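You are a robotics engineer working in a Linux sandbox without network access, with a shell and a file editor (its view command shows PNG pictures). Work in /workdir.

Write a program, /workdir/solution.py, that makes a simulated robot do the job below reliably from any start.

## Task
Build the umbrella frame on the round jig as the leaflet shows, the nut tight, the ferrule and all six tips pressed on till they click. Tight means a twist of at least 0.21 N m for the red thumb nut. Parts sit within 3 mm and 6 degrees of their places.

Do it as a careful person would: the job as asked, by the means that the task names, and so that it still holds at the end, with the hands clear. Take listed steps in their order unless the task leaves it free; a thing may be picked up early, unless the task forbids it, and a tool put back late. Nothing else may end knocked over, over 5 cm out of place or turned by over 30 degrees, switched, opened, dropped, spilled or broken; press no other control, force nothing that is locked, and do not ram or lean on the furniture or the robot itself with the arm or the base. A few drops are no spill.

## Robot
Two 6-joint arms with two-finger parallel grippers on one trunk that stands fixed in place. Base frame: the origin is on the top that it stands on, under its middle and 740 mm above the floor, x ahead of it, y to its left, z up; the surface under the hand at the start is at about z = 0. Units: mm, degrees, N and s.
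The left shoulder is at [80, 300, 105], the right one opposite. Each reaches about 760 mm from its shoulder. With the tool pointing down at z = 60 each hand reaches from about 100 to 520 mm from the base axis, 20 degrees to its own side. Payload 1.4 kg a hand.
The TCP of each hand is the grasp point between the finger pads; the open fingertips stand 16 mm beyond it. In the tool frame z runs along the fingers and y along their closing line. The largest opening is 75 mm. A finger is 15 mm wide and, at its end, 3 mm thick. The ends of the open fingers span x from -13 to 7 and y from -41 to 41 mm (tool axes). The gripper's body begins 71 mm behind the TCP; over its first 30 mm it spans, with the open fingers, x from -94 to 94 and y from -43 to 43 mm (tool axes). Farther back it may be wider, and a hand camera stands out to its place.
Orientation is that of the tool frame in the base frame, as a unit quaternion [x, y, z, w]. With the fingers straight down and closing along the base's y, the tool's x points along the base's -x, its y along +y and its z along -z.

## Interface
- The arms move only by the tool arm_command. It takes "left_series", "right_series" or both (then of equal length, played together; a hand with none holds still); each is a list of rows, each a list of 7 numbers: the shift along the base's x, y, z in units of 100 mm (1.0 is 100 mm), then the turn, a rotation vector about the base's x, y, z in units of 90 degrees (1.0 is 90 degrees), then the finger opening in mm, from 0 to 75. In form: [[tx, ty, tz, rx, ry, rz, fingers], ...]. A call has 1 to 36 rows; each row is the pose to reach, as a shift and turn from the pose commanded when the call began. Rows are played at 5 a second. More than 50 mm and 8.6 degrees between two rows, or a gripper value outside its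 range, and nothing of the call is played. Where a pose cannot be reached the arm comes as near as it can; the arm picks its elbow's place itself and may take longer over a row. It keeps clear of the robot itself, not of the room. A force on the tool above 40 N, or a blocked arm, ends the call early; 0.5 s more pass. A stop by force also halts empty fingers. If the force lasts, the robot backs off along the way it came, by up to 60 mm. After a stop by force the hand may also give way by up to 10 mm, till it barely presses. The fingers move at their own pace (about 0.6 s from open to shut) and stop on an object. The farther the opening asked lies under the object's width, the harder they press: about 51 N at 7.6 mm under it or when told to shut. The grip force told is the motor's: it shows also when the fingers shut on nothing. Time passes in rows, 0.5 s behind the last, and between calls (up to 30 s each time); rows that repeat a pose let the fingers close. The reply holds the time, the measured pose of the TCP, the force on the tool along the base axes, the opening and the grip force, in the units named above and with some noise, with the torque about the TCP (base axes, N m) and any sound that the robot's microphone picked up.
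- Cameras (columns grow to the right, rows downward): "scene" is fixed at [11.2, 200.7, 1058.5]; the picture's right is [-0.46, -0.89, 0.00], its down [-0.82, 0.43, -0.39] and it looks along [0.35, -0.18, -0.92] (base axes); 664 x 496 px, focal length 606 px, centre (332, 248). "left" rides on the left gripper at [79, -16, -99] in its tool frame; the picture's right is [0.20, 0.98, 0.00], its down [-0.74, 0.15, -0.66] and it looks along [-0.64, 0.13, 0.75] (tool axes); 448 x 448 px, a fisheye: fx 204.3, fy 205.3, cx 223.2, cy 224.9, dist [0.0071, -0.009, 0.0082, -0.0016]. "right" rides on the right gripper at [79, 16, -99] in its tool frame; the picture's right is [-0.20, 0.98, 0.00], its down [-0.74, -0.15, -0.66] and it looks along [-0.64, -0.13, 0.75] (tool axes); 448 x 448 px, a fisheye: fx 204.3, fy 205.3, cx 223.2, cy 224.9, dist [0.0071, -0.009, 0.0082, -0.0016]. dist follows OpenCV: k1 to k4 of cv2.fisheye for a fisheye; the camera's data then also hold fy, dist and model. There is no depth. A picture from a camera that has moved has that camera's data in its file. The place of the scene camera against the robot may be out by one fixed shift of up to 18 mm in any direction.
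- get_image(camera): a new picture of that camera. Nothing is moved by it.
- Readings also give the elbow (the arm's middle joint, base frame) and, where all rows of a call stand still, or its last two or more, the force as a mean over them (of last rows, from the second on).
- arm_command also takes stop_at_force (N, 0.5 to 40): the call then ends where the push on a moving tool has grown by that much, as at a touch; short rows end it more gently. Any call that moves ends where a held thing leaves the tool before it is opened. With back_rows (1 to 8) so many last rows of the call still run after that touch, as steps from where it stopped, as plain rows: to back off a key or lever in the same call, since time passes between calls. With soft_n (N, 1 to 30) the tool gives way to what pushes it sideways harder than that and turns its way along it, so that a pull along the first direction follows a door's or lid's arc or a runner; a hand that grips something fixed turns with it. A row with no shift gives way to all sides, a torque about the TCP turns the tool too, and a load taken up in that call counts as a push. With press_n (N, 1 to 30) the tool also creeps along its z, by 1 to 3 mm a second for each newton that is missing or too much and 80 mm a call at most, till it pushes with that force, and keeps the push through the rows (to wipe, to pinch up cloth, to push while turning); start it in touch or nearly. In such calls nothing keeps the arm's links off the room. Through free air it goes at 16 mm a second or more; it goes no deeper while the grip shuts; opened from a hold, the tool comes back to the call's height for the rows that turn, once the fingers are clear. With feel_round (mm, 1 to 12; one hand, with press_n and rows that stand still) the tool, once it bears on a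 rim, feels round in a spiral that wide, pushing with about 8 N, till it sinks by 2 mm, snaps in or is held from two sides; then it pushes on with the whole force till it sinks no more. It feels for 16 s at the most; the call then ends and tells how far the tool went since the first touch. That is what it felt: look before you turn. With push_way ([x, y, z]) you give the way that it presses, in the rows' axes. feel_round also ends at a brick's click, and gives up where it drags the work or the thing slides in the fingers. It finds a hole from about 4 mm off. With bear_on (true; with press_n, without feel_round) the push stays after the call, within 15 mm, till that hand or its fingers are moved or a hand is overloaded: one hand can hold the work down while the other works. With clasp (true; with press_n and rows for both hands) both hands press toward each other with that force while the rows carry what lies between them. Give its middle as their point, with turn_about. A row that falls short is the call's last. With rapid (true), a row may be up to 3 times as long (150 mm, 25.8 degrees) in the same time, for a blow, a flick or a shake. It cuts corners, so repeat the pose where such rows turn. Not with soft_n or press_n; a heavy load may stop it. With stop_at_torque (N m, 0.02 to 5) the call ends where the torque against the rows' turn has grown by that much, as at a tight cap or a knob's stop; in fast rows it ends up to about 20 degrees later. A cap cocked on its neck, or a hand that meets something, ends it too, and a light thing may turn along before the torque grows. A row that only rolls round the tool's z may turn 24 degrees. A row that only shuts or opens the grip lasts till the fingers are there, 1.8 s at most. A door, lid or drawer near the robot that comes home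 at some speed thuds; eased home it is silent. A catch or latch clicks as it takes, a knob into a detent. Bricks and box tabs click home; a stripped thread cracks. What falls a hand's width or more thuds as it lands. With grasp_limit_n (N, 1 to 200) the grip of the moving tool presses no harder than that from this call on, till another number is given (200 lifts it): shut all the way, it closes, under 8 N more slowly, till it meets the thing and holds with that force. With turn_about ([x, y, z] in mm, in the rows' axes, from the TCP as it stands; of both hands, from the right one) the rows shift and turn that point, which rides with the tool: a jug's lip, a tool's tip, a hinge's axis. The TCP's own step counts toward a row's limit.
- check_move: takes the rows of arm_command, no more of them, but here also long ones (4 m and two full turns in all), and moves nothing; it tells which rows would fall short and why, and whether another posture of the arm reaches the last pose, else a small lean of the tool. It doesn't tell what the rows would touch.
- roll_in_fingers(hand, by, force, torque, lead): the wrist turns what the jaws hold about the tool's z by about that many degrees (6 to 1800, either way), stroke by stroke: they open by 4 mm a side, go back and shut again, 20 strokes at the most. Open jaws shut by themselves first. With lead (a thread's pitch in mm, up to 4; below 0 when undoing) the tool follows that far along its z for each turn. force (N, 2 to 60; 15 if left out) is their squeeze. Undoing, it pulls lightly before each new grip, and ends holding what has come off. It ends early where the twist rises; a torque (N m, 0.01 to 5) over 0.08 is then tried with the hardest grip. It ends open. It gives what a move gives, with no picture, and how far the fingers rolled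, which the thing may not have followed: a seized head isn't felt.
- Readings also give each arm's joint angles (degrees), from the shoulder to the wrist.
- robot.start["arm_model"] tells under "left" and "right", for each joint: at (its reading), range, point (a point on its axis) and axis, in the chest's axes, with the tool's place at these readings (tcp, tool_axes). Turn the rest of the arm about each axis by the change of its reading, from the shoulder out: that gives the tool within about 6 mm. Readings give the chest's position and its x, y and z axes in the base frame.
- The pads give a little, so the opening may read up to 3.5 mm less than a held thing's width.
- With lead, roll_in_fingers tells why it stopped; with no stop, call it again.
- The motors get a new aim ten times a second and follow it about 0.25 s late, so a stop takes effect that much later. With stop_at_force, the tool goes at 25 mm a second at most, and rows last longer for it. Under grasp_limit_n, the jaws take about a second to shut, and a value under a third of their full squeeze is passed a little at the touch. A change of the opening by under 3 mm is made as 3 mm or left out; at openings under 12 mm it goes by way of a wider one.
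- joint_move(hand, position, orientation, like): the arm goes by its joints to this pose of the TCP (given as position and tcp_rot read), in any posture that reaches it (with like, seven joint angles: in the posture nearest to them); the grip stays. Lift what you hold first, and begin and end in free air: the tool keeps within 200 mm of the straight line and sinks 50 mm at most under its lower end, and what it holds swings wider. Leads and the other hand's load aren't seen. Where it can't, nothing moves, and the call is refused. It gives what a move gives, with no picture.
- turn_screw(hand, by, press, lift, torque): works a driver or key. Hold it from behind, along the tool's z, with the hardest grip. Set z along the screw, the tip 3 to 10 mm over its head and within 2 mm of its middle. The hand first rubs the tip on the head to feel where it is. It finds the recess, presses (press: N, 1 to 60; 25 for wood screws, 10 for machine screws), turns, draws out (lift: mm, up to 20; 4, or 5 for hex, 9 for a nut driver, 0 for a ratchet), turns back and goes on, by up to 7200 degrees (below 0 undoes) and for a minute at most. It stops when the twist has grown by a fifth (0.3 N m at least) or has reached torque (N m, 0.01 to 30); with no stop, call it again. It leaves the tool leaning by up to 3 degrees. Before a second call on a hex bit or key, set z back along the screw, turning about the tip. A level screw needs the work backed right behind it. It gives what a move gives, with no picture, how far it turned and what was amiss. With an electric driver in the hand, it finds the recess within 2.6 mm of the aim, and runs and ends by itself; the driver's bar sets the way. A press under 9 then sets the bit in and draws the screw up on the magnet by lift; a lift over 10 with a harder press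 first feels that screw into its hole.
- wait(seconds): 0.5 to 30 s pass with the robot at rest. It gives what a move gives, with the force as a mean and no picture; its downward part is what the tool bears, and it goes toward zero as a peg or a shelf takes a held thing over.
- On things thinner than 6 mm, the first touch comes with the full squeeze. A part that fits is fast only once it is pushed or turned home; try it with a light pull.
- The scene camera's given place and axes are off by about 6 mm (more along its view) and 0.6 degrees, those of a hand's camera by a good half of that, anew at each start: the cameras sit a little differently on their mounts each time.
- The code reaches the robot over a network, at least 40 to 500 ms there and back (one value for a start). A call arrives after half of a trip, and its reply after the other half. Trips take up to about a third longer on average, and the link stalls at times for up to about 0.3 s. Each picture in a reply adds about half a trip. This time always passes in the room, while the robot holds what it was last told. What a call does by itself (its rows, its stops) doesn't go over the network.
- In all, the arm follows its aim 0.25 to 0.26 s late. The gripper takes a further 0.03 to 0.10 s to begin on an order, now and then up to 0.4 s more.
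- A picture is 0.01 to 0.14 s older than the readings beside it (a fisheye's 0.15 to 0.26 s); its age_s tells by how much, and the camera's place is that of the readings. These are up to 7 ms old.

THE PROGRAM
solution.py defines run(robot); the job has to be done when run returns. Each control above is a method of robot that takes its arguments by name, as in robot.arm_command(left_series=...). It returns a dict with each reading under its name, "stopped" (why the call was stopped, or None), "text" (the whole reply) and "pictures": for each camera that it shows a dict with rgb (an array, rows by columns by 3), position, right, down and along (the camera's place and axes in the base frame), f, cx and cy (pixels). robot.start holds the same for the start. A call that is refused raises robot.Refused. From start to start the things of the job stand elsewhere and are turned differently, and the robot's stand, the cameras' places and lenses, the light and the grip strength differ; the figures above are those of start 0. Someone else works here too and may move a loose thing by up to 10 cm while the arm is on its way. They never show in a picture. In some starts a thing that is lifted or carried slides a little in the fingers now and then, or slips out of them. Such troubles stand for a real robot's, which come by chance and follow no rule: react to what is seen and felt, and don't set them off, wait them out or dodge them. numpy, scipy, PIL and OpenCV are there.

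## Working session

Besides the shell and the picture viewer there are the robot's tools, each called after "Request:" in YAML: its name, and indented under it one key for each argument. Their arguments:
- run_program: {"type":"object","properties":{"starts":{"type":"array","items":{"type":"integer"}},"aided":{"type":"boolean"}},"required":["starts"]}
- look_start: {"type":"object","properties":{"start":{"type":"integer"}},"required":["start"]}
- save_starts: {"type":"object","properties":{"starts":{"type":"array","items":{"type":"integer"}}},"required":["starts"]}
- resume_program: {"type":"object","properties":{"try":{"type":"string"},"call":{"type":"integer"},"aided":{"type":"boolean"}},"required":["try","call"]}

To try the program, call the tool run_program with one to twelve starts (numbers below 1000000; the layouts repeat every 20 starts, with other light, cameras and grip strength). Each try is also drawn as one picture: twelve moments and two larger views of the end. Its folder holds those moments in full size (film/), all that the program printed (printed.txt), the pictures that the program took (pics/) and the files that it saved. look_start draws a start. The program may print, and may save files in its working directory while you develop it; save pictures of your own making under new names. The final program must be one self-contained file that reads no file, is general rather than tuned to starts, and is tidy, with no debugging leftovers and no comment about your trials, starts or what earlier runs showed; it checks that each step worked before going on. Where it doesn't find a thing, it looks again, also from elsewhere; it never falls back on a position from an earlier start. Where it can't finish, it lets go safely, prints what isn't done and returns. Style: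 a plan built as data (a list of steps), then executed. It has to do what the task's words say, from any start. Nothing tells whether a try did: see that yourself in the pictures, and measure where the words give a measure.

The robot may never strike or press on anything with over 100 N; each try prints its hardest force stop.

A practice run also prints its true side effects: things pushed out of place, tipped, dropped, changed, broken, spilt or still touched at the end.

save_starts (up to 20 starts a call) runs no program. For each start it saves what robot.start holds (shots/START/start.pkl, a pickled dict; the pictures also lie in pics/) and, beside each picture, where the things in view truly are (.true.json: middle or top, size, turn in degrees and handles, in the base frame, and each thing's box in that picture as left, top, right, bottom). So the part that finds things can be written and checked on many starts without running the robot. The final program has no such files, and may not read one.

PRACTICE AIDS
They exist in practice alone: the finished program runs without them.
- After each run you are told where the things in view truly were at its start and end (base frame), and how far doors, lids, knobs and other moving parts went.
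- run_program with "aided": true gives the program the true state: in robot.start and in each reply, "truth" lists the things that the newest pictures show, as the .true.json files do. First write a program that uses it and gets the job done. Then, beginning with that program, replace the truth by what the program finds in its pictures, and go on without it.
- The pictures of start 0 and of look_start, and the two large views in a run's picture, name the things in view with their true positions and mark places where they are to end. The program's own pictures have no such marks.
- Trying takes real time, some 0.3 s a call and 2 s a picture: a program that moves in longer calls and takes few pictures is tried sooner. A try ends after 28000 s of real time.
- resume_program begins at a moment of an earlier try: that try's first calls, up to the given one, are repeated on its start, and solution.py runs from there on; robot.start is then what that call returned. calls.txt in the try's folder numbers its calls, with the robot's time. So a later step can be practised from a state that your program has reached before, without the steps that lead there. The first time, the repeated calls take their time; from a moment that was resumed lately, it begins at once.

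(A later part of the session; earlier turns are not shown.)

```bash
cd /workdir; cat p6_plan.py; cat t7.py tdev.py t10.py
```

```text
from p5_see import *


# ---------------------------------------------------------------- choosing grips

PAD = grid((-6, 2), (6.1, 16.1), 0.5).reshape(-1, 3)[:, [0, 2, 1]]
SPARE_OPENING, SPARE_HEIGHT = 12.0, 1.5
REGRIP_COST, ROUGH_COST = 5.0, 6.0


def pinch(tilt, depth):
    """The tool's pose about a point that it grips, tilted, with its fingers reaching `depth` below that point."""
    T = spin(Y, 180 - tilt)
    level = place(T, np.concatenate(finger_edges(0, 1)))[:, 2].min() + depth
    pad = place(T, PAD)
    return shift(-pad[np.argsort(abs(pad[:, 2] - level))[:20], 0].mean(), 0, -level) @ T


def poke(tilt):
    """The tool's pose about a point that its fingertips press on from above, tilted."""
    T = spin(Y, 180 - tilt)
    ends = place(T, np.concatenate(finger_edges(0, 1)))
    return shift(-ends[ends[:, 2] < ends[:, 2].min() + 2.5, 0].mean(), 0, -ends[:, 2].min()) @ T


def grips(part):
    """Poses of the tool on the part as it rests now, in the part's frame, and what each costs."""
    T, poses, costs = part.world(), [], []
    yaws = [heading(T[:, 0]) + 90] if part.upright() else heading(part.axis()) + np.array([0, 180])
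    for rank, point in enumerate(place(T, part.kind.holds)):
        for yaw, tilt in itertools.product(yaws, np.arange(-42, 73, 6)):
            depth = min(point[2] - part.heights()[0] - part.kind.rails - SPARE_HEIGHT, 7)
            poses.append(inverse(T) @ pose(point) @ spin(Z, yaw) @ pinch(tilt, depth))
            costs.append((tilt / 35) ** 2 + 0.3 * rank)
    return np.array(poses), np.array(costs)


class Berth:
    """Where a part is taken from or brought to: its pose, the turns that leave it the same there,
    the straight way that leads out, and the force that it takes to go in."""

    def __init__(self, kind, pose, turns, way, force=0.0):
        self.kind, self.pose, self.turns, self.way, self.force = kind, pose, turns, way, force
        self.width, self.rough = kind.width, False

    @classmethod
    def on_top(cls, part):
        rise = 30 + max(0, part.heights()[1] - place(part.world(), part.kind.holds)[:, 2].min())
        return cls(part.kind, part.world(), part.kind.turns if part.upright() else np.eye(4)[None], rise * Z)

    @classmethod
    def last_resorts(cls, part):
        """Berths for taking a short lying part with the hand askew or leaning sideways, so that the part turns in the grip."""
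        T, leans = part.world(), np.array([0] if part.kind.rails else [-16, -8, 0, 8, 16])
        axes = pose(place(T, part.kind.holds[0])) @ spin(Z, heading(part.axis()))
        manners = [(combine(spin(Z, [-20, -10, 0, 10, 20]), shift(z=0.16 * abs(leans)) @ spin(X, leans)), part.kind.width),
                   (spin(Z, np.arange(-90, 90, 10)), length(np.ptp(part.shape.points, axis=0)[1:]))]
        for turns, width in manners[:2 if part.heights()[0] < 5 else 1] if part.radius < 25 and not part.upright() else ():
            berth = cls.on_top(part)
            berth.turns, berth.width, berth.rough = inverse(T) @ axes @ turns @ inverse(axes) @ T, width, True
            yield berth

    def postures(self, arm, tools):
        """The joint angles along the way for each of the tool's poses, and what they cost."""
        shares = np.linspace(3 / length(self.way), 1, 2 + int(length(self.way) / 28))
        q = arm.backward(pose(shares[:, None] * self.way)[:, None] @ tools)
        room = slack(q).min(0)
        cost = (np.maximum(22 - room, 0) / 10) ** 2 + (length(tools[:, :3, 3] - arm.shoulder) / 500) ** 2
        cost += (q[0, :, 5] / 110) ** 2 + ((q[0, :, 4] - 90) / 70) ** 2
        fine = (room > 4) & (abs(np.diff(q, axis=0)).max((0, 2)) < 30)
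        if self.force and fine.any():
            reserve = arm.strength(q[0, fine], self.pose[:3, 3], -unit(self.way)) / self.force
            cost[fine] += np.where(reserve > 1.15, (np.maximum(1.8 - reserve, 0) / 0.25) ** 2, np.inf)
        return q, np.where(fine, cost, np.inf)

    def crowding(self, cell, arm, q, bodies):
        """What it costs that the open hand comes near to things in these postures."""
        gaps = cell.gaps(arm, q.reshape(-1, 6), self.width + SPARE_OPENING, bodies=[*bodies, Part(self.kind, self.pose)])
        fingers, rest = gaps.reshape(2, len(q), -1).min(1)
        return np.where((fingers > 2) & (rest > 5), (np.maximum(14 - rest, 0) / 6) ** 2, np.inf)

    def costs(self, cell, arm, holds, bodies):
        """For each hold, the cost of the best turn and that turn. It is infinite where none is clear and in reach."""
        q, cost = self.postures(arm, combine(self.pose, self.turns, holds))
        pending = np.isfinite(cost)
        while True:
            turn = cost.reshape(len(self.turns), -1).argmin(0)
            best = turn * len(holds) + np.arange(len(holds))
            index = best[pending[best]]
            if not len(index):
                return cost[best], self.turns[turn]
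            cost[index] += self.crowding(cell, arm, q[:, index], bodies)
            pending[index] = False


def offers(cell, berth, holds, bodies, among=None):
    """The costs and turns at a berth, by arm and hold; `among` tells which of these are worth trying."""
    costs, turns = np.full((2, len(holds)), np.inf), np.zeros((2, len(holds), 4, 4))
    for i, arm in enumerate(cell.arms):
        index = np.arange(len(holds)) if among is None else np.flatnonzero(among[i])
        if len(index):
            costs[i, index], turns[i, index] = berth.costs(cell, arm, holds[index], bodies)
    return costs, turns


def best_tool(cell, berth, holds, bodies):
    """The arm and the pose of its tool that best serve at a berth."""
    costs, turns = offers(cell, berth, holds, bodies)
    i = np.unravel_index(costs.argmin(), costs.shape)
    if np.isinf(costs[i]):
        raise Setback(f"no hand gets at the {berth.kind.name}")
    return cell.arms[i[0]], berth.pose @ turns[i] @ holds[i[1]]


def take_cost(cell, part, later):
    """What the best plain grip on a resting part costs once the later things are there, too."""
    holds, costs = grips(part)
    return (offers(cell, Berth.on_top(part), holds, [body for body in [*cell.bodies, *later] if body is not part])[0] + costs).min()


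def free_places(cell, part, bodies):
    """Poses in which the part could rest on the table as it does now, the handier ones first."""
    random = np.random.default_rng(0)
    x, y, yaws = random.uniform((110, -480, 0), (480, 480, 360), (4000, 3)).T
    order = np.argsort(np.hypot(x - 260, y / 2) + random.uniform(0, 120, len(x)))
    poses = (shift(x, y) @ spin(Z, yaws) @ shift(*-part.middle()[:2], -part.heights()[0]) @ part.world())[order]
    for body in cell.stand, *bodies:
        points = place(inverse(body.world()) @ poses, part.kind.balls[::2, :3]).reshape(-1, 3)
        poses = poses[body.shape.distance(points, np.zeros(len(points)), 25).reshape(len(poses), -1).min(1, initial=25) > 20]
    return poses[length(poses[:, :2, 3] - cell.jig.pose[:2, 3]) > 150]


Carry = collections.namedtuple("Carry", "cost part arm hold source take_turn berth put_turn")


class Errand:
    """The ways to take a resting part and bring it to a berth. `later` are the things that will
    have been mounted by the time that it goes there."""

    def __init__(self, cell, part, source, berth, later):
        self.cell, self.part, self.source, self.berth = cell, part, source, berth
        self.holds, self.hold_costs = grips(part)
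        bodies = [body for body in cell.bodies if body is not part]
        self.bodies = [*bodies, *later]
        self.take, self.take_turns = offers(cell, self.source, self.holds, bodies)
        self.put, self.put_turns = offers(cell, berth, self.holds, self.bodies)
        self.take += self.hold_costs + source.rough * ROUGH_COST
        self.least_staged = self.take.min() + REGRIP_COST + (self.hold_costs + self.put).min() + 3

    def carry(self, goal, costs, turns, further):
        i = np.unravel_index((self.take + costs).argmin(), costs.shape)
        return Carry(self.take[i] + costs[i] + further, self.part, self.cell.arms[i[0]], self.holds[i[1]],
                     self.source, self.take_turns[i], goal, turns[i])

    def direct(self):
        return self.carry(self.berth, self.put, self.put_turns, np.inf if self.source.rough else 0)

    def staged(self):
        """Carries to places on the table from where another grip or hand brings the part to the berth."""
        for T in free_places(self.cell, self.part, self.bodies)[:300]:
            stage = Berth.on_top(Part(self.part.kind, T))
            stage.width = self.source.width
            costs, turns = offers(self.cell, stage, self.holds, self.bodies, np.isfinite(self.take) | np.isfinite(self.put))
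            carry = self.carry(stage, costs, turns, REGRIP_COST + (costs + self.hold_costs + self.put).min())
            if np.isfinite(carry.cost):
                yield carry


def plan_carry(cell, parts, berth, direct=True, stages=True, later=()):
    """The best way to bring one of the parts to the berth; or, if it needs a new grip, to a place on the table."""
    errands = [Errand(cell, part, source, berth, later) for part in parts
               for source in [Berth.on_top(part), *(Berth.last_resorts(part) if stages else ())]]
    if not errands:
        raise Setback(f"no loose {berth.kind.name} is known")
    best = min((errand.direct() for errand in errands), key=lambda carry: carry.cost)
    best = best if direct else best._replace(cost=np.inf)
    for errand in sorted(errands, key=lambda errand: errand.least_staged)[:3] if stages else ():
        if errand.least_staged < best.cost:
            best = min([best, *itertools.islice(errand.staged(), 20)], key=lambda carry: carry.cost)
    return best
def names(cell): return [s if isinstance(s,str) else s.name for s in cell.done]
def go(cell):
    t=time.time(); c=time.process_time()
    try:
        for step in PLAN[:STOP]:
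            for attempt in range(TRIES):
                if step.name in names(cell): break
                try:
                    if attempt: recover(cell)
                    step.run(cell)
                    if step.name not in names(cell): cell.done.append(step)
                    cell.done=names(cell); pics,cell.pictures=cell.pictures,[]
                    dump(step.name.replace(' ','')+'.pkl',dict(cell=cell,calls=CALLS[0])); say('DONE',step.name,CALLS[0],cell.readings['clock'])
                except Setback as e:
                    say('SETBACK',step.name,CALLS[0],e); TROUBLE.append((step.name,CALLS[0],str(e)[:70]))
                    if attempt==TRIES-1: raise
                    cell.done=names(cell); dump('fail%d.pkl'%CALLS[0],dict(cell=cell,calls=CALLS[0]))
        for a in cell.arms: park(a)
    except Setback as e: say('GAVE UP',e)
    finally:
        dump('pics.pkl',PICS); dump('log.pkl',LOG); print('last',names(cell)[-1:],'real %d cpu %d'%(time.time()-t,time.process_time()-c),*TROUBLE[:12])
TROUBLE=[]
def run(robot):
    begin(robot)
    if not RESUME: return go(Cell(robot))
    st=resume(robot,RESUME); cell=st['cell']
    if 'done' in st: cell.placed={k:v for k,v in st['done'].items() if v is not None}; cell.done=['look round',*st['done']]
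    for a in cell.arms: a.retreat=getattr(a,'retreat',[])
    if CALLS[0]==582 and 'done' in st: cell.right.grip(cell.right.opening,grasp_limit_n=200)
    go(cell)
import pickle,time,io,sys,os
_OUT=[None]
def say(*a,**k): print(*a,flush=True,file=_OUT[0],**k)
class _P(pickle.Pickler):
    def persistent_id(s,o):
        if isinstance(o,Kind): return ('kind',o.name)
        if isinstance(o,type) and globals().get(o.__name__) is o and o.__name__ not in ('Rotation','ConvexHull'): return ('class',o.__name__)
        if type(o).__name__=='function' and globals().get(o.__name__) is o: return ('class',o.__name__)
        if isinstance(o,Shape):
            for v in list(globals().values()):
                if isinstance(v,Kind) and v.shape is o: return ('shape',v.name)
        if o is _ROBOT[0]: return ('robot',)
_ROBOT=[object()]; CALLS=[0]; LOG=[]
def dump(name,obj):
    for p in PICS: p.tints=None
    with open(name,'wb') as f: _P(f).dump(obj)
def undump(name,robot=None):
    kinds={v.name:v for v in globals().values() if isinstance(v,Kind)}
    class U(pickle.Unpickler):
        def persistent_load(s,p): return kinds[p[1]] if p[0]=='kind' else kinds[p[1]].shape if p[0]=='shape' else globals()[p[1]] if p[0]=='class' else robot
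    with open(name,'rb') as f: return U(f).load()
_call=Cell.call
def _counted(self,control,**a):
    CALLS[0]+=1
    r=_call(self,control,**a)
    if r.get('truth'): TRUTH[0]=r['truth']['things'] if isinstance(r['truth'],dict) else r['truth']
    LOG.append((CALLS[0],control,{k:v for k,v in a.items()},{k:v for k,v in r.items() if k!='pictures'}))
    return r
Cell.call=_counted
PICS=[]
_picture=Arm.picture
def _kept(self):
    p=_picture(self); p.call=CALLS[0]; PICS.append(p); return p
Arm.picture=_kept
def begin(robot):
    cv2.setNumThreads(1); np.set_printoptions(precision=2,suppress=True,linewidth=170); _ROBOT[0]=robot; _OUT[0]=open('say.txt','w')
def resume(robot,path):
    st=undump(path,robot); CALLS[0]=st['calls']; st['cell'].readings={**st['cell'].readings,**robot.start}
    for a in st['cell'].arms:
        if not hasattr(a,'lens'): a.claims=[]; a.lens=Picture(pickle.load(open('/workdir/shots/0/start.pkl','rb'))['pictures'][a.name],np.eye(4))
        if robot and length((a.read_pose()-a.commanded)[:3,3])>15: a.restart(); a.sense(); a.opening=a.width
    return st
TRUTH=[[]]
def true_note(f):
    T=TRUTH[0]; hub=[t for t in T if t['name'] in ('white crown','umbrella shaft')]
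    c=[t for t in T if f.part.kind.name in t['name'] and t['centre'][2]>50]
    if not hub or not c: return ''
    h=np.mean([t['centre'][:2] for t in hub],0); m=inverse(f.cell.jig.pose)@np.r_[f.part.middle(),1]; a=heading(f.part.middle()-f.cell.jig.pose[:3,3])
    t=min(c,key=lambda t:abs(wrap(heading(np.array(t['centre'][:2])-h)-a))+abs(t['centre'][2]-m[2])); d=np.array(t['centre'][:2])-h
    return 'true-mine r %.1f z %.1f tilt %d'%(length(d)-length(m[:2]),t['centre'][2]-m[2],t['tilt'])
def run(robot):
    begin(robot); cell=Cell(robot); out=[]
    for arm in cell.arms: rise(arm)
    cell.unseen=[Body(Shape().solid(corners((-20,800),(-800,800),(0,160))),np.eye(4))]
    for arm in cell.arms: park(arm)
    rng=np.random.default_rng(int(abs(robot.start['left_position'][0]*10)))
    for arm in cell.arms:
        arm.opening=30
        for home in (np.array([60,-5,95,70,90,0.]),np.array([70,10,80,75,90,0.])):
            arm.travel(home); n=0
            for _ in range(4000):
                p=rng.uniform((30,-260,20),(190,260,20)); T=pose(p)@spin(Z,rng.uniform(0,360))@spin(Y,180-rng.uniform(-10,50))
                Ts=shift(z=np.arange(136,-1,-4.))@T; q=backward(arm.side,Ts)
                if slack(q).min()<4 or abs(q[0]-home)[:3].max()>45: continue
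                g=cell.gaps(arm,q[[0,-1]],30,bodies=[]) if False else None
                rows=np.c_[(Ts-arm.commanded)[:,:3,3]/100,turn_vector(Ts@inverse(arm.commanded))/90,np.full(len(Ts),30)]
                try: r=robot.check_move(**{arm.name+'_series':rows.tolist()})
                except robot.Refused as e: out.append((arm.name,q,'refused '+str(e))); continue
                out.append((arm.name,q,r['text'])); n+=1
                if n==70: break
        park(arm)
    pickle.dump(out,open('probe.pkl','wb')); print(len(out))
```

```bash
cd /workdir; sed -n 1,290p p7_work.py
```

```text
from p6_plan import *


# ---------------------------------------------------------------- taking and setting down

IN_HAND = (1.0, 0.3, 1.5, 0.5, 2.0, 0.5)
PLAY = {SHAFT: (0.2, 0.2, 0.2, 0.3, 0.3, 1.5), CROWN: (0.2, 0.2, 0.3, 0.3, 0.3, 1.5), RIB: (0.6, 0.4, 0.4, 0.8, 0.6, 1.2)}


def feel_for_top(arm, T, height):
    """Touches the top that should lie `height` below the fingers at pose T. Returns how much higher it is."""
    for depth in height + np.array([3, 5, 7]):
        arm.glide(shift(z=-depth) @ T, mm=3)
        if (arm.hand.pose - arm.aim())[2, 3] > 1.5:
            break
    return (arm.hand.pose - T)[2, 3] + height


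def take(cell, carry):
    arm, part, kind, source = carry.arm, carry.part, carry.part.kind, carry.source
    park(cell.other(arm))
    way, hold = pose(source.way), carry.take_turn @ carry.hold
    arm.opening, cell.focus = source.width + SPARE_OPENING, part.middle()
    arm.travel(arm.backward(way @ part.pose @ hold))
    before = part.pose
    match = fit_on_top(part, arm.picture(), cell.bodies, (3, 3, min(part.radius / 15, 2), 0.3, 0.3, 3))
    say('take',kind.name,arm.name,CALLS[0],'match %.2f'%match,motion(inverse(before)@part.pose).round(1))
    if match < 0.5:
        raise Setback(f"the {kind.name} is not where it was seen")
    arm.retreat = [shift(z=8) @ way @ part.pose @ hold]
    arm.settle(shift(z=9) @ part.pose @ hold, Z, 1.2)
    if kind.rails:
        dz=feel_for_top(arm, part.pose @ hold, kind.rails + SPARE_HEIGHT); say('  top %.1f'%dz,arm.reading('ft_force'))
        part.pose = shift(z=dz) @ part.pose
    for lift in (0, 1, 2) if kind.rails else [0]:
        if kind.rails:
            arm.settle(shift(z=4 + lift) @ part.pose @ hold, Z, 1.0)
        arm.glide(shift(z=lift) @ part.pose @ hold, mm=3)
        miss = place(inverse(arm.hand.pose) @ part.pose, kind.holds[0]) - place(inverse(carry.hold), kind.holds[0])
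        arm.grip(0)
        say('  miss',miss.round(1),'width',arm.width,'F',arm.reading('ft_force'))
        if arm.holds(kind) and arm.width < source.width + (5 if source.rough else 2):
            break
        arm.grip(source.width + SPARE_OPENING)
    else:
        raise Setback(f"the grip on the {kind.name} failed")
    cell.bodies.remove(part)
    arm.load, part.parent = part, arm.hand
    arm.carry = carry._replace(berth=Berth(kind, part.pose, None, source.way), put_turn=carry.take_turn)
    part.pose = part.expected = pose(miss * [1, 0, 1]) @ inverse(carry.hold)
    arm.withdraw()


def let_go(cell, arm, T, base):
    """Leaves the held part at pose T in the base's frame."""
    part = arm.load
    arm.load, part.parent, part.pose, part.expected = None, base, T, T
    arm.grip(max(part.kind.width, arm.width) + SPARE_OPENING)
    cell.bodies.append(part)


SLIDES = [shift(z=np.arange(0, 23, 2)), combine(shift([-6, -3, 3, 6]), shift(z=np.arange(-6, 16, 3))),
          combine(shift(z=[0, 4, 8]), spin(Y, [-30, -20, -12, -6, 6, 12, 20, 30]))]
SWINGS = shift(-15.5) @ spin(Z, np.arange(-4.5, 4.6, 1.5)) @ shift(15.5)


def pivot_in_hand(arm):
    """Hangs the held part, as last known, from a frame between the pads whose z is the way that it would slide."""
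    up = arm.hand.pose[2]
    pads = shift(z=10) @ spin(Y, np.degrees(np.arctan2(-up[0], -up[2])))
    arm.load.parent, arm.load.pose = Frame(pads, arm.hand), inverse(pads) @ arm.load.expected
    return arm.load.parent


def sights_of(cell, pictures, bodies, load=None):
    others = [*cell.bodies, load] if load else cell.bodies
    return [Sight(picture, body, [*picture.robot, *others]) for body in bodies for picture in pictures]


def joint_match(sights):
    return np.average([sight.match for sight in sights], weights=[len(sight.points) + 1 for sight in sights])


def fits_from(starts, frame, sights, free):
    """Fits anew from each of these shifts of one frame. Returns the matches with that frame's poses."""
    before, tries = {other: other.pose for other in free}, []
    for start in starts:
        frame.pose = frame.pose @ start
        fit(sights, free, (4, 3, 2), 0.5)
        tries.append((joint_match(sights), frame.pose))
        for other in free:
            other.pose = before[other]
    return tries


def find_in_hand(cell, arm, pictures, cameras):
    """Checks whether the held part has slid in the fingers, and notes where it is now."""
    part, pivot, tries = arm.load, pivot_in_hand(arm), []
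    sights = sights_of(cell, pictures, [part], part)
    for slides in SLIDES:
        for match, T in fits_from(slides, pivot, sights, {pivot: IN_HAND, **cameras}):
            moved = length(motion(inverse(pivot.pose) @ T) * [2, 1, 1, 0.5, 0.5, 0.5])
            tries.append((match - 0.004 * moved, moved, T @ part.pose))
        match, moved, T = max(tries, key=lambda entry: entry[0])
        if match > 0.72:
            break
    if moved > 2 and match > max(tries[0][0] + 0.05, 0.5):
        say('  SLID',motion(shift(z=-10)@T@inverse(part.expected)@shift(z=10)).round(1),'%.2f %.2f'%(tries[0][0],match))
        part.expected = T


def find_work(cell, pictures, base, load=None):
    """Measures where the jig and the parts up to `base` are in the first picture's view of the room.
    Returns how uncertain the places of the other pictures' cameras still are."""
    cameras = {picture.parent: pose_spread(3, 0.7) for picture in pictures[1:]}
    work = base.chain()
    for body in work[:-1]:
        body.pose = body.expected
    ribs = [body for body in work[:-1] if body.kind is RIB]
    steady = work[work.index(ribs[0]) + 1:] if ribs else work
    known = fit(sights_of(cell, pictures, steady, load), {cell.jig: pose_spread(2, 0.4), **cameras}, (7, 4, 2))
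    cameras = {frame: known[frame] + np.diag(pose_spread(0.3, 0.05) ** 2) for frame in cameras}
    for rib in ribs:
        tries = fits_from(SWINGS, rib, sights_of(cell, pictures, [rib], load), {rib: PLAY[RIB], **cameras})
        rib.pose = max(tries, key=lambda entry: entry[0])[1]
    return cameras


def locate(cell, arm, part, spread):
    """Measures a part on the shaft by one hand's camera. Returns how well it matches."""
    sights = sights_of(cell, [arm.picture()], part.chain())
    part.parent.pose, part.pose = part.parent.expected, part.expected
    fit(sights, {part: spread, part.parent: PLAY[SHAFT], cell.jig: pose_spread(2, 0.4)}, (6, 4, 2, 1.5), 0.5)
    return sights[0].match


def watch(cell, arm, base=None, witness=None):
    """Measures the held part and the work that it goes on, by the hand's own camera and by the witness's."""
    part, work = arm.load, base.chain() if base else []
    pictures = [eye.picture() for eye in (arm, witness) if eye]
    find_in_hand(cell, arm, pictures, find_work(cell, pictures, base, part) if base else {})
    free = {pivot_in_hand(arm): IN_HAND, **{picture.parent: pose_spread(3, 0.7) for picture in pictures[1:]},
            **{body: PLAY[body.kind] if body.parent else pose_spread(2, 0.4) for body in work}}
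    sights = sights_of(cell, pictures, [part, *work], part)
    fit(sights, free, (4, 3, 2, 1.5), 0.5)
    part.hang(arm.hand)
    for p in pictures: p.scene=[(b.shape,b.world()) for b in [part,*work]+[b for b in cell.bodies if b not in work]]; p.n=1+len(work)
    if joint_match(sights[:len(pictures)]) < 0.45:
        raise Setback(f"the {part.kind.name} does not show in the hand")
    return [sight.match for sight in sights]


def set_down(cell, carry):
    """Sets the held part on the table. One that was taken in a rough grip is looked for afterwards."""
    arm, berth, part = carry.arm, carry.berth, carry.part
    goal = berth.pose @ carry.put_turn
    arm.travel(arm.backward(pose(berth.way) @ goal @ inverse(part.pose)))
    if not carry.source.rough:
        watch(cell, arm)
    arm.retreat = [pose(berth.way + 8 * Z) @ goal @ inverse(part.pose)]
    arm.settle(shift(z=9) @ goal @ inverse(part.pose), Z, 1.5)
    arm.glide(shift(z=-1) @ goal @ inverse(part.pose), mm=3)
    say('  set down',motion(inverse(goal)@part.world()).round(1),arm.reading('ft_force'))
    let_go(cell, arm, goal, None)
    arm.withdraw()
    if carry.source.rough:
        pictures = look(cell, part.middle(), 170)
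        cell.bodies.remove(part)
        take_stock(cell, pictures, [part.middle()])


# ---------------------------------------------------------------- mounting

class Fitting:
    """A held part on its way into its seat. Distances count outward from the seat, along its z."""

    def __init__(self, cell, carry, base, step):
        self.cell, self.arm, self.part, self.turn = cell, carry.arm, carry.arm.load, carry.put_turn
        self.base, self.step, self.witness = base, step, None

    def seat(self):
        return self.base.world() @ self.step.seat

    def way(self):
        return self.seat()[:3, 2]

    def tool(self, distance, aside=(0, 0)):
        return self.seat() @ shift(*aside, distance) @ self.turn @ inverse(self.part.pose)

    def offset(self):
        return motion(inverse(self.seat()) @ self.part.world() @ inverse(self.turn))

    def advance(self, mm, pace=2.0):
        self.arm.retreat = [pose((self.step.clear + 22 - self.offset()[2]) * self.way()) @ self.arm.aim()]
        self.arm.glide(pose(-mm * self.way()) @ self.arm.aim(), mm=pace)

    def watch(self):
        matches = watch(self.cell, self.arm, self.base, self.witness)
        say('  watch',CALLS[0],' '.join('%d'%(m*100) for m in matches),(self.offset()-[0,0,self.step.mouth,0,0,0]).round(1),'inhand',motion(self.part.pose@inverse(self.part.expected))[[0,1,2,4]].round(1),true_note(self))

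    def post_witness(self):
        """Brings the other hand's camera to where it best adds to what the hand's own camera will show."""
        cell, arm, step = self.cell, self.arm, self.step
        other = cell.other(arm)
        arm.claims = [arm.backward(self.tool(distance)) for distance in (step.mouth, 0)]
        hand = Body(arm.hand.shape, self.tool(step.mouth + 4))
        part = Part(self.part.kind, hand.pose @ self.part.pose)

        def information(eye, tool):
            blockers = [hand, Body(eye.hand.shape, tool), *cell.bodies, *(arm.limbs() if eye is other else ())]
            return Sight(eye.lens.copy(tool @ eye.mount, None), part, blockers).information()

        known = information(arm, hand.pose) + np.eye(3)
        postures = clear_ones(cell, other, side_views(other, place(self.seat(), step.mouth * Z)), 12)
        doubts = [(np.trace(np.linalg.inv(known + information(other, other.forward(q)))), k, q)
                  for k, q in enumerate(itertools.islice(postures, 80))]
        arm.claims = []
        if doubts:
            say('  witness',len(doubts),'%.2f -> %.2f'%(np.trace(np.linalg.inv(known))**.5,min(doubts)[0]**.5),min(doubts)[1],min(doubts)[2].round(),((other.forward(min(doubts)[2])@other.mount)[:3,3]-place(self.seat(),step.mouth*Z)).round())
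            other.travel(min(doubts)[2])
            self.witness = other

    def line_up(self, aside=(0, 0)):
        for _ in range(3):
            self.arm.settle(self.tool(self.step.mouth + 4, aside), self.way(), 1.5)
            self.watch()
            miss = length(self.offset()[:2] - aside)
            if miss < 2:
                break
        if miss > 0.7:
            self.arm.settle(self.tool(self.step.mouth + 4, aside), self.way(), 0.7)

    def come_near(self):
        arm, step = self.arm, self.step
        arm.travel(arm.backward(self.tool(step.clear + 22)))
        self.post_witness()
        arm.retreat = [arm.aim()]
        arm.approach(self.tool(step.clear + 14), self.way())
        say('  first tilt %.0f'%angle_between(arm.aim()[:3,2],-Z),arm.goal.round())
        self.watch()
        if step.clear > step.mouth:
            arm.approach(self.tool(step.clear + 5), self.way())
            self.advance(step.clear - step.mouth - 8, 6)

    def enter(self, depth=4.0):
        for aside in [(0, 0)] * 2 + [(1, 0), (-1, 0), (0, 1), (0, -1)]:
            self.line_up(aside)
            self.advance(self.offset()[2] - self.step.mouth + 8)
            say('  enter',(self.offset()-[0,0,self.step.mouth,0,0,0]).round(1),self.arm.reading('ft_force'),self.cell.sounds)
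            self.watch()
            if self.offset()[2] < self.step.mouth - depth:
                return
        raise Setback(f"the {self.part.kind.name} does not go on")


def slide_home(fitting):
    fitting.enter()
    for _ in range(3):
        fitting.advance(fitting.offset()[2] + 1.5, 4)
        say('  home',fitting.offset().round(1),fitting.arm.reading('ft_force'),fitting.cell.sounds)
        if fitting.offset()[2] < 1.5:
            return 0
    raise Setback(f"the {fitting.part.kind.name} does not slide home")


def set_on_thread(fitting):
    fitting.enter()
    for _ in range(4):
        before = fitting.offset()[2]
        fitting.advance(4)
        say('  nut',fitting.offset().round(1),fitting.arm.reading('ft_force'),fitting.cell.sounds)
        if before - fitting.offset()[2] < 1.5:
            break
    fitting.watch()
    return fitting.offset()[2]


def set_on(fitting):
    fitting.enter()
    fitting.advance(fitting.offset()[2])
    return 2.5


def push(arm, point, way, travel):
    """Pushes along the way, harder and harder, till the part snaps home or the hand has gone too far."""
    start, sounds = arm.aim(), arm.cell.sounds

    def gone():
        return (arm.hand.pose - start)[:3, 3] @ way
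```

```bash
cd /workdir; sed -n 290,560p p7_work.py
```

```text
    def unstrained():
        return arm.backward(pose(np.clip(gone(), 0, travel) * way) @ start)

    for force in np.arange(4, arm.strength(arm.goal, point, way) + 3, 2):
        rows = arm.rows_through([unstrained() + arm.strain(unstrained(), point, force * way)], 15, 2)
        stop = arm.play(np.r_[rows, rows[-1:]])
        d=(arm.hand.pose-start)[:3,3]; F=np.array(arm.reading('ft_force'))
        say(' ',force,CALLS[0],'%.1f %.1f %.1f'%(d@way,length(d-d@way*way),length(turn_vector(inverse(start)@arm.hand.pose))),(arm.goal-arm.joints()).round(0),'F %.1f %.1f'%(-F@way,length(F-F@way*way)),sounds,stop or '')
        if "snap" in sounds or stop or gone() > travel + 6:
            break
    arm.play(arm.rows_through([arm.backward(pose(-2 * way) @ arm.forward(unstrained()))], 20, 4))
    return "snap" in sounds


def press_on(fitting):
    fitting.cell.sounds.clear()
    fitting.enter(1.8)
    if not push(fitting.arm, place(fitting.part.world(), fitting.part.kind.holds[0]), -fitting.way(), 16):
        raise Setback(f"the {fitting.step.name} did not click")
    return 0


class Press(collections.namedtuple("Press", "name part force")):
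    """Presses on the top of a part that has been set on, with the fingers a little apart, till it clicks."""

    def run(self, cell):
        part = cell.placed[self.part]
        top = shift(z=part.shape.bounds[1][2] - 0.5)
        berth = Berth(part.kind, part.world() @ top, part.kind.turns, 18 * Z, self.force)
        holds = np.array([poke(tilt) for tilt in range(-12, 43, 3)])
        arm, tool = best_tool(cell, berth, holds, [body for body in cell.bodies if body is not part])
        say('press',self.part,arm.name,arm.backward(tool).round(),arm.strength(arm.backward(tool),berth.pose[:3,3],-Z))
        park(cell.other(arm))
        arm.opening, hold = 7.0, inverse(part.world()) @ tool
        arm.travel(arm.backward(pose(berth.way) @ tool))
        arm.retreat = [arm.aim()]
        arm.approach(shift(z=9) @ tool, Z)
        match = locate(cell, arm, part, (0.3, 0.3, 1.5, 1, 1, 0.01))
        say('  seen',match,motion(inverse(tool)@part.world()@hold).round(1))
        if match < 0.45:
            raise Setback(f"the {self.part} does not show in its place")
        arm.settle(shift(z=4) @ part.world() @ hold, Z, 0.8)
        arm.glide(part.world() @ hold, mm=2)
        cell.sounds.clear()
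        if not push(arm, place(part.world() @ top, (0, 0, 0)), -Z, 8):
            raise Setback(f"the {self.part} did not click")
        part.pose = part.expected = part.expected @ shift(z=-2.5)
        cell.done.append(self)
        arm.withdraw()


def swings(cell, pictures):
    """For each rib that the pictures show, how far its end is from the middle of its fork."""
    found = {}
    for rib in [part for part in cell.placed.values() if part.parent and part.kind is RIB]:
        find_work(cell, pictures, rib)
        sights = sights_of(cell, pictures, [rib])
        fit(sights, {rib: PLAY[RIB]}, (2,), 0.5)
        if joint_match(sights) > 0.5 and sum(len(sight.points) for sight in sights) > 25:
            found[rib] = place(inverse(rib.expected) @ rib.pose, 133 * X)[1]
        rib.pose = rib.expected
    say('  swings',CALLS[0],np.round(list(found.values()),1))
    return found


class Straighten(collections.namedtuple("Straighten", "name within")):
    """Brings ribs that lie aside back to the middle of their forks, by pinching them there."""

    def run(self, cell):
        for _ in range(8):
            found = swings(cell, look(cell, cell.jig.pose[:3, 3] + 100 * Z, 220, elevation=80))
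            rib = max(found, key=lambda rib: abs(found[rib]), default=None)
            if not rib or abs(found[rib]) < self.within:
                return
            self.pinch(cell, rib)
        raise Setback("the ribs do not stay in the middle of their forks")

    @staticmethod
    def pinch(cell, rib):
        berth = Berth(RIB, rib.world(), np.eye(4)[None], 25 * Z)
        holds = combine(shift([104, 64, 48]), spin(Z, [0, 180]), np.array([pinch(tilt, 4) for tilt in range(-42, 73, 6)]))
        arm, tool = best_tool(cell, berth, holds, [body for body in cell.bodies if body is not rib])
        park(cell.other(arm))
        arm.opening, hold = RIB.width + SPARE_OPENING + 4, inverse(rib.world()) @ tool
        arm.travel(arm.backward(pose(berth.way) @ tool))
        arm.retreat = [arm.aim()]
        arm.approach(shift(z=18) @ tool, Z)
        find_work(cell, [arm.picture()], rib.parent)
        arm.settle(rib.world() @ hold, Z, 0.7)
        arm.grip(RIB.width - 2)
        arm.grip(RIB.width + SPARE_OPENING)
        arm.withdraw()


def longest_stroke(cell, arm, hold, poses, bodies):
    """The longest clear turn of the hand round the nut at these poses, clockwise from above: its first and last heading."""
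    yaws, costs = np.arange(0, -360, -5.0), np.zeros(72)
    for T in poses:
        berth = Berth(NUT, T, None, 6 * Z)
        q, cost = berth.postures(arm, T @ spin(Z, yaws) @ hold)
        costs[np.isinf(cost) | (slack(q).min(0) < 8)] = np.inf
        if np.isfinite(costs).any():
            costs[np.isfinite(costs)] += berth.crowding(cell, arm, q[:, np.isfinite(costs)], bodies)
    runs = [list(run) for clear, run in itertools.groupby(range(144), lambda i: costs[i % 72] < 1.5) if clear]
    run = max(runs, key=len, default=[0])
    return -5.0 * run[0], -5.0 * run[-1]


def nut_height(cell, arm, nut):
    """Measures how high the nut is on the shaft."""
    if locate(cell, arm, nut, (0.2, 0.2, 2, 0.3, 0.3, 0.01)) < 0.45:
        raise Setback("the nut does not show on the shaft")
    nut.pose = nut.expected = shift(z=nut.pose[2, 3])
    return nut.pose[2, 3]


def untwist(cell, arm, nut):
    """Tightening drags the frame round within its play in the jig; this turns it back gently by the nut."""
    arm.grip(0)
    for _ in range(5):
        twist = np.degrees(np.median([*swings(cell, [arm.picture()]).values()] or 0) / 148)
        if twist > -0.3:
            break
        rows = arm.rows_along([nut.world() @ spin(Z, -twist) @ inverse(nut.world()) @ arm.aim()], degrees=1)
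        stop = arm.play(np.r_[rows, rows[-1:]], stop_at_torque=0.15)
        say('  untwist %.1f'%twist,arm.reading('moment'),stop)
        if stop:
            break
    arm.grip(NUT.width + SPARE_OPENING)
    swings(cell, [arm.picture()])


class Tighten(collections.namedtuple("Tighten", "name nut height torque")):
    """Turns the nut down, stroke by stroke, till it is at that height on the shaft and twice resists with that torque."""

    def run(self, cell):
        nut, options = cell.placed[self.nut], []
        bodies, low = [body for body in cell.bodies if body is not nut], nut.parent.world() @ shift(z=self.height)
        for arm, tilt in itertools.product(cell.arms, range(0, 49, 6)):
            hold = pose(NUT.holds[0]) @ pinch(tilt, 5.5)
            first, last = longest_stroke(cell, arm, hold, [nut.world(), low], bodies)
            options.append((first - last - tilt / 2, arm, hold, first, last))
        _, arm, hold, first, last = max(options, key=lambda option: option[0])
        say('  strokes',arm.name,first,last,angle_between(hold[:3,2],-Z))
        if first - last < 30:
            raise Setback("there is no room to turn the nut")

        def tool(yaw):
            return nut.world() @ spin(Z, yaw) @ hold

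        def arc(start, end, step):
            return arm.backward(tool(np.linspace(start, end, int(abs(end - start) / step) + 2)[1:]))

        park(cell.other(arm))
        arm.opening, stops = NUT.width + SPARE_OPENING, 0
        arm.travel(arm.backward(shift(z=40) @ tool(first)))
        nut_height(cell, arm, nut)
        arm.retreat = [shift(z=40) @ tool(first)]
        arm.settle(shift(z=12) @ tool(first), Z, 1.2)
        arm.glide(tool(first), mm=3)
        for _ in range(int(5000 / (first - last))):
            gap = nut_height(cell, arm, nut) - self.height
            arm.grip(0)
            if not arm.holds(NUT):
                raise Setback("the grip on the nut failed")
            stop = arm.play(arc(first, last, 3 if gap < 1 else 7)[:36], stop_at_torque=self.torque)
            say('  stroke',CALLS[0],'gap %.2f'%gap,arm.reading('moment'),arm.reading('ft_force'),stop and stop[:18],cell.sounds)
            stops = stops + 1 if stop and "torque" in stop and gap < 1 else 0
            arm.grip(NUT.width + SPARE_OPENING)
            arm.retreat = [shift(z=40) @ arm.aim()]
            if stops == 2:
                cell.done.append(self)
                untwist(cell, arm, nut)
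                return arm.withdraw()
            arm.move(arc(first - (first + 20 - heading((inverse(nut.world()) @ arm.aim() @ inverse(hold))[:, 0])) % 360 + 20, first, 7.5))
            arm.retreat = [shift(z=40) @ arm.aim()]
        raise Setback("the nut does not get tight")


class Mount(collections.namedtuple("Mount", "name kind base seat mouth clear finish force", defaults=[0])):
    """Mounts a part at `seat` in the frame of an earlier one. It meets its counterpart at the distance
    `mouth` from the seat, and is free of it at the distance `clear`."""

    def berth(self, base):
        seat = base.world() @ self.seat
        return Berth(self.kind, seat, self.kind.turns, (self.clear + 22) * seat[:3, 2], self.force)

    def run(self, cell):
        base = cell.placed[self.base]
        berth = self.berth(base)
        carry = plan_carry(cell, cell.loose(self.kind), berth)
        if carry.berth is not berth:
            take(cell, carry)
            set_down(cell, carry)
            carry = plan_carry(cell, cell.loose(self.kind), berth, stages=False)
        if np.isinf(carry.cost):
            raise Setback(f"no grip serves for the {self.name}")
        take(cell, carry)
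        fitting = Fitting(cell, carry, base, self)
        fitting.come_near()
        gap = self.finish(fitting)
        cell.placed[self.name] = carry.part
        cell.done.append(self)
        let_go(cell, carry.arm, self.seat @ shift(z=gap), base)
        carry.arm.withdraw()
        _p=[carry.arm.picture()]; find_work(cell,_p,base); _s=sights_of(cell,_p,[carry.part]); fit(_s,{carry.part:(.6,.6,1.5,1,1,1.5)},(4,3,2),.5)
        say('  after',CALLS[0],'%.2f'%_s[0].match,len(_s[0].points),motion(inverse(carry.part.expected)@carry.part.pose).round(1)); carry.part.pose=carry.part.expected
        park(cell.other(carry.arm))


class MakeRoom(collections.namedtuple("MakeRoom", "name coming later")):
    """Moves the parts of the later steps away from where the coming ones would bar the hand from them."""

    def run(self, cell):
        bases = dict(cell.placed)
        for step in self.coming:
            bases[step.name] = Part(step.kind, step.seat, bases[step.base])
        coming = [bases[step.name] for step in self.coming]
        for step in self.later:
            berth = step.berth(bases[step.base])
            for part in cell.loose(step.kind):
                if take_cost(cell, part, coming) >= max(take_cost(cell, part, []) + 1, 5):
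                    carry = plan_carry(cell, [part], berth, direct=False, later=[b for b in coming if b is not bases.get(step.name)])
                    if np.isfinite(carry.cost):
                        take(cell, carry)
                        set_down(cell, carry)


class Survey(collections.namedtuple("Survey", "name")):
    """Looks round, calibrates the arms on the jig and finds all the parts."""

    def run(self, cell):
        if not cell.jig:
            jig, samples = survey(cell)
            refine_calibration(cell, jig, samples)
            behind = jig.pose[:3, 3] + [200, 0, 80]
            overviews = [picture for picture in cell.pictures if picture.inside(picture.project(behind), 60)]
            cell.jig = cell.placed["jig"] = jig
            cell.bodies += [jig, find_leaflet(jig, overviews[::len(overviews) // 6 + 1])[1]]
        take_stock(cell, cell.pictures)
        cell.unseen = []


RIBS = [Mount(f"rib {k + 1}", RIB, "crown", spin(Z, 60 * k) @ shift(15.5, 0, 11), 9, 9, slide_home) for k in range(6)]
TOP = [Mount("cover", COVER, "shaft", shift(z=99), 41, 41, slide_home),
       Mount("washer", WASHER, "shaft", shift(z=107), 33, 33, slide_home),
       Mount("nut", NUT, "shaft", shift(z=115), 25, 25, set_on_thread),
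       Mount("ferrule", FERRULE, "shaft", shift(z=128), 12, 12, set_on)]
TIPS = [Mount(f"tip {k + 1}", TIP, f"rib {k + 1}", shift(120) @ spin(Y, 90), 13, 13, press_on, 10) for k in range(6)]
PLAN = [Survey("look round"),
        Mount("shaft", SHAFT, "jig", shift(z=15.2), 25, 25, slide_home),
        Mount("runner", RUNNER, "shaft", shift(z=31), 68, 109, slide_home),
        Mount("spacer", SPACER, "shaft", shift(z=63), 36, 77, slide_home),
        Mount("crown", CROWN, "shaft", shift(z=83), 16, 57, slide_home),
        MakeRoom("room for the ribs", RIBS + TIPS, TOP + TIPS[:1]), *RIBS, *TOP[:3], Tighten("nut tight", "nut", 115, 0.3), TOP[3],
        Press("ferrule home", "ferrule", 22), *TIPS, Straighten("ribs straight", 2.2)]


def recover(cell):
    """Brings the hands back into free air, empty, and finds what has gone astray."""
    for arm in cell.arms:
        if arm.load and not arm.holds(arm.load.kind):
            arm.opening, arm.load, cell.focus = arm.load.kind.width + SPARE_OPENING, None, arm.hand.pose[:3, 3] * [1, 1, 0]
        arm.withdraw()
    for arm in cell.arms:
        if arm.load:
            park(cell.other(arm))
            set_down(cell, arm.carry)
    if cell.focus is not None:
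        look_again(cell, cell.focus)
```

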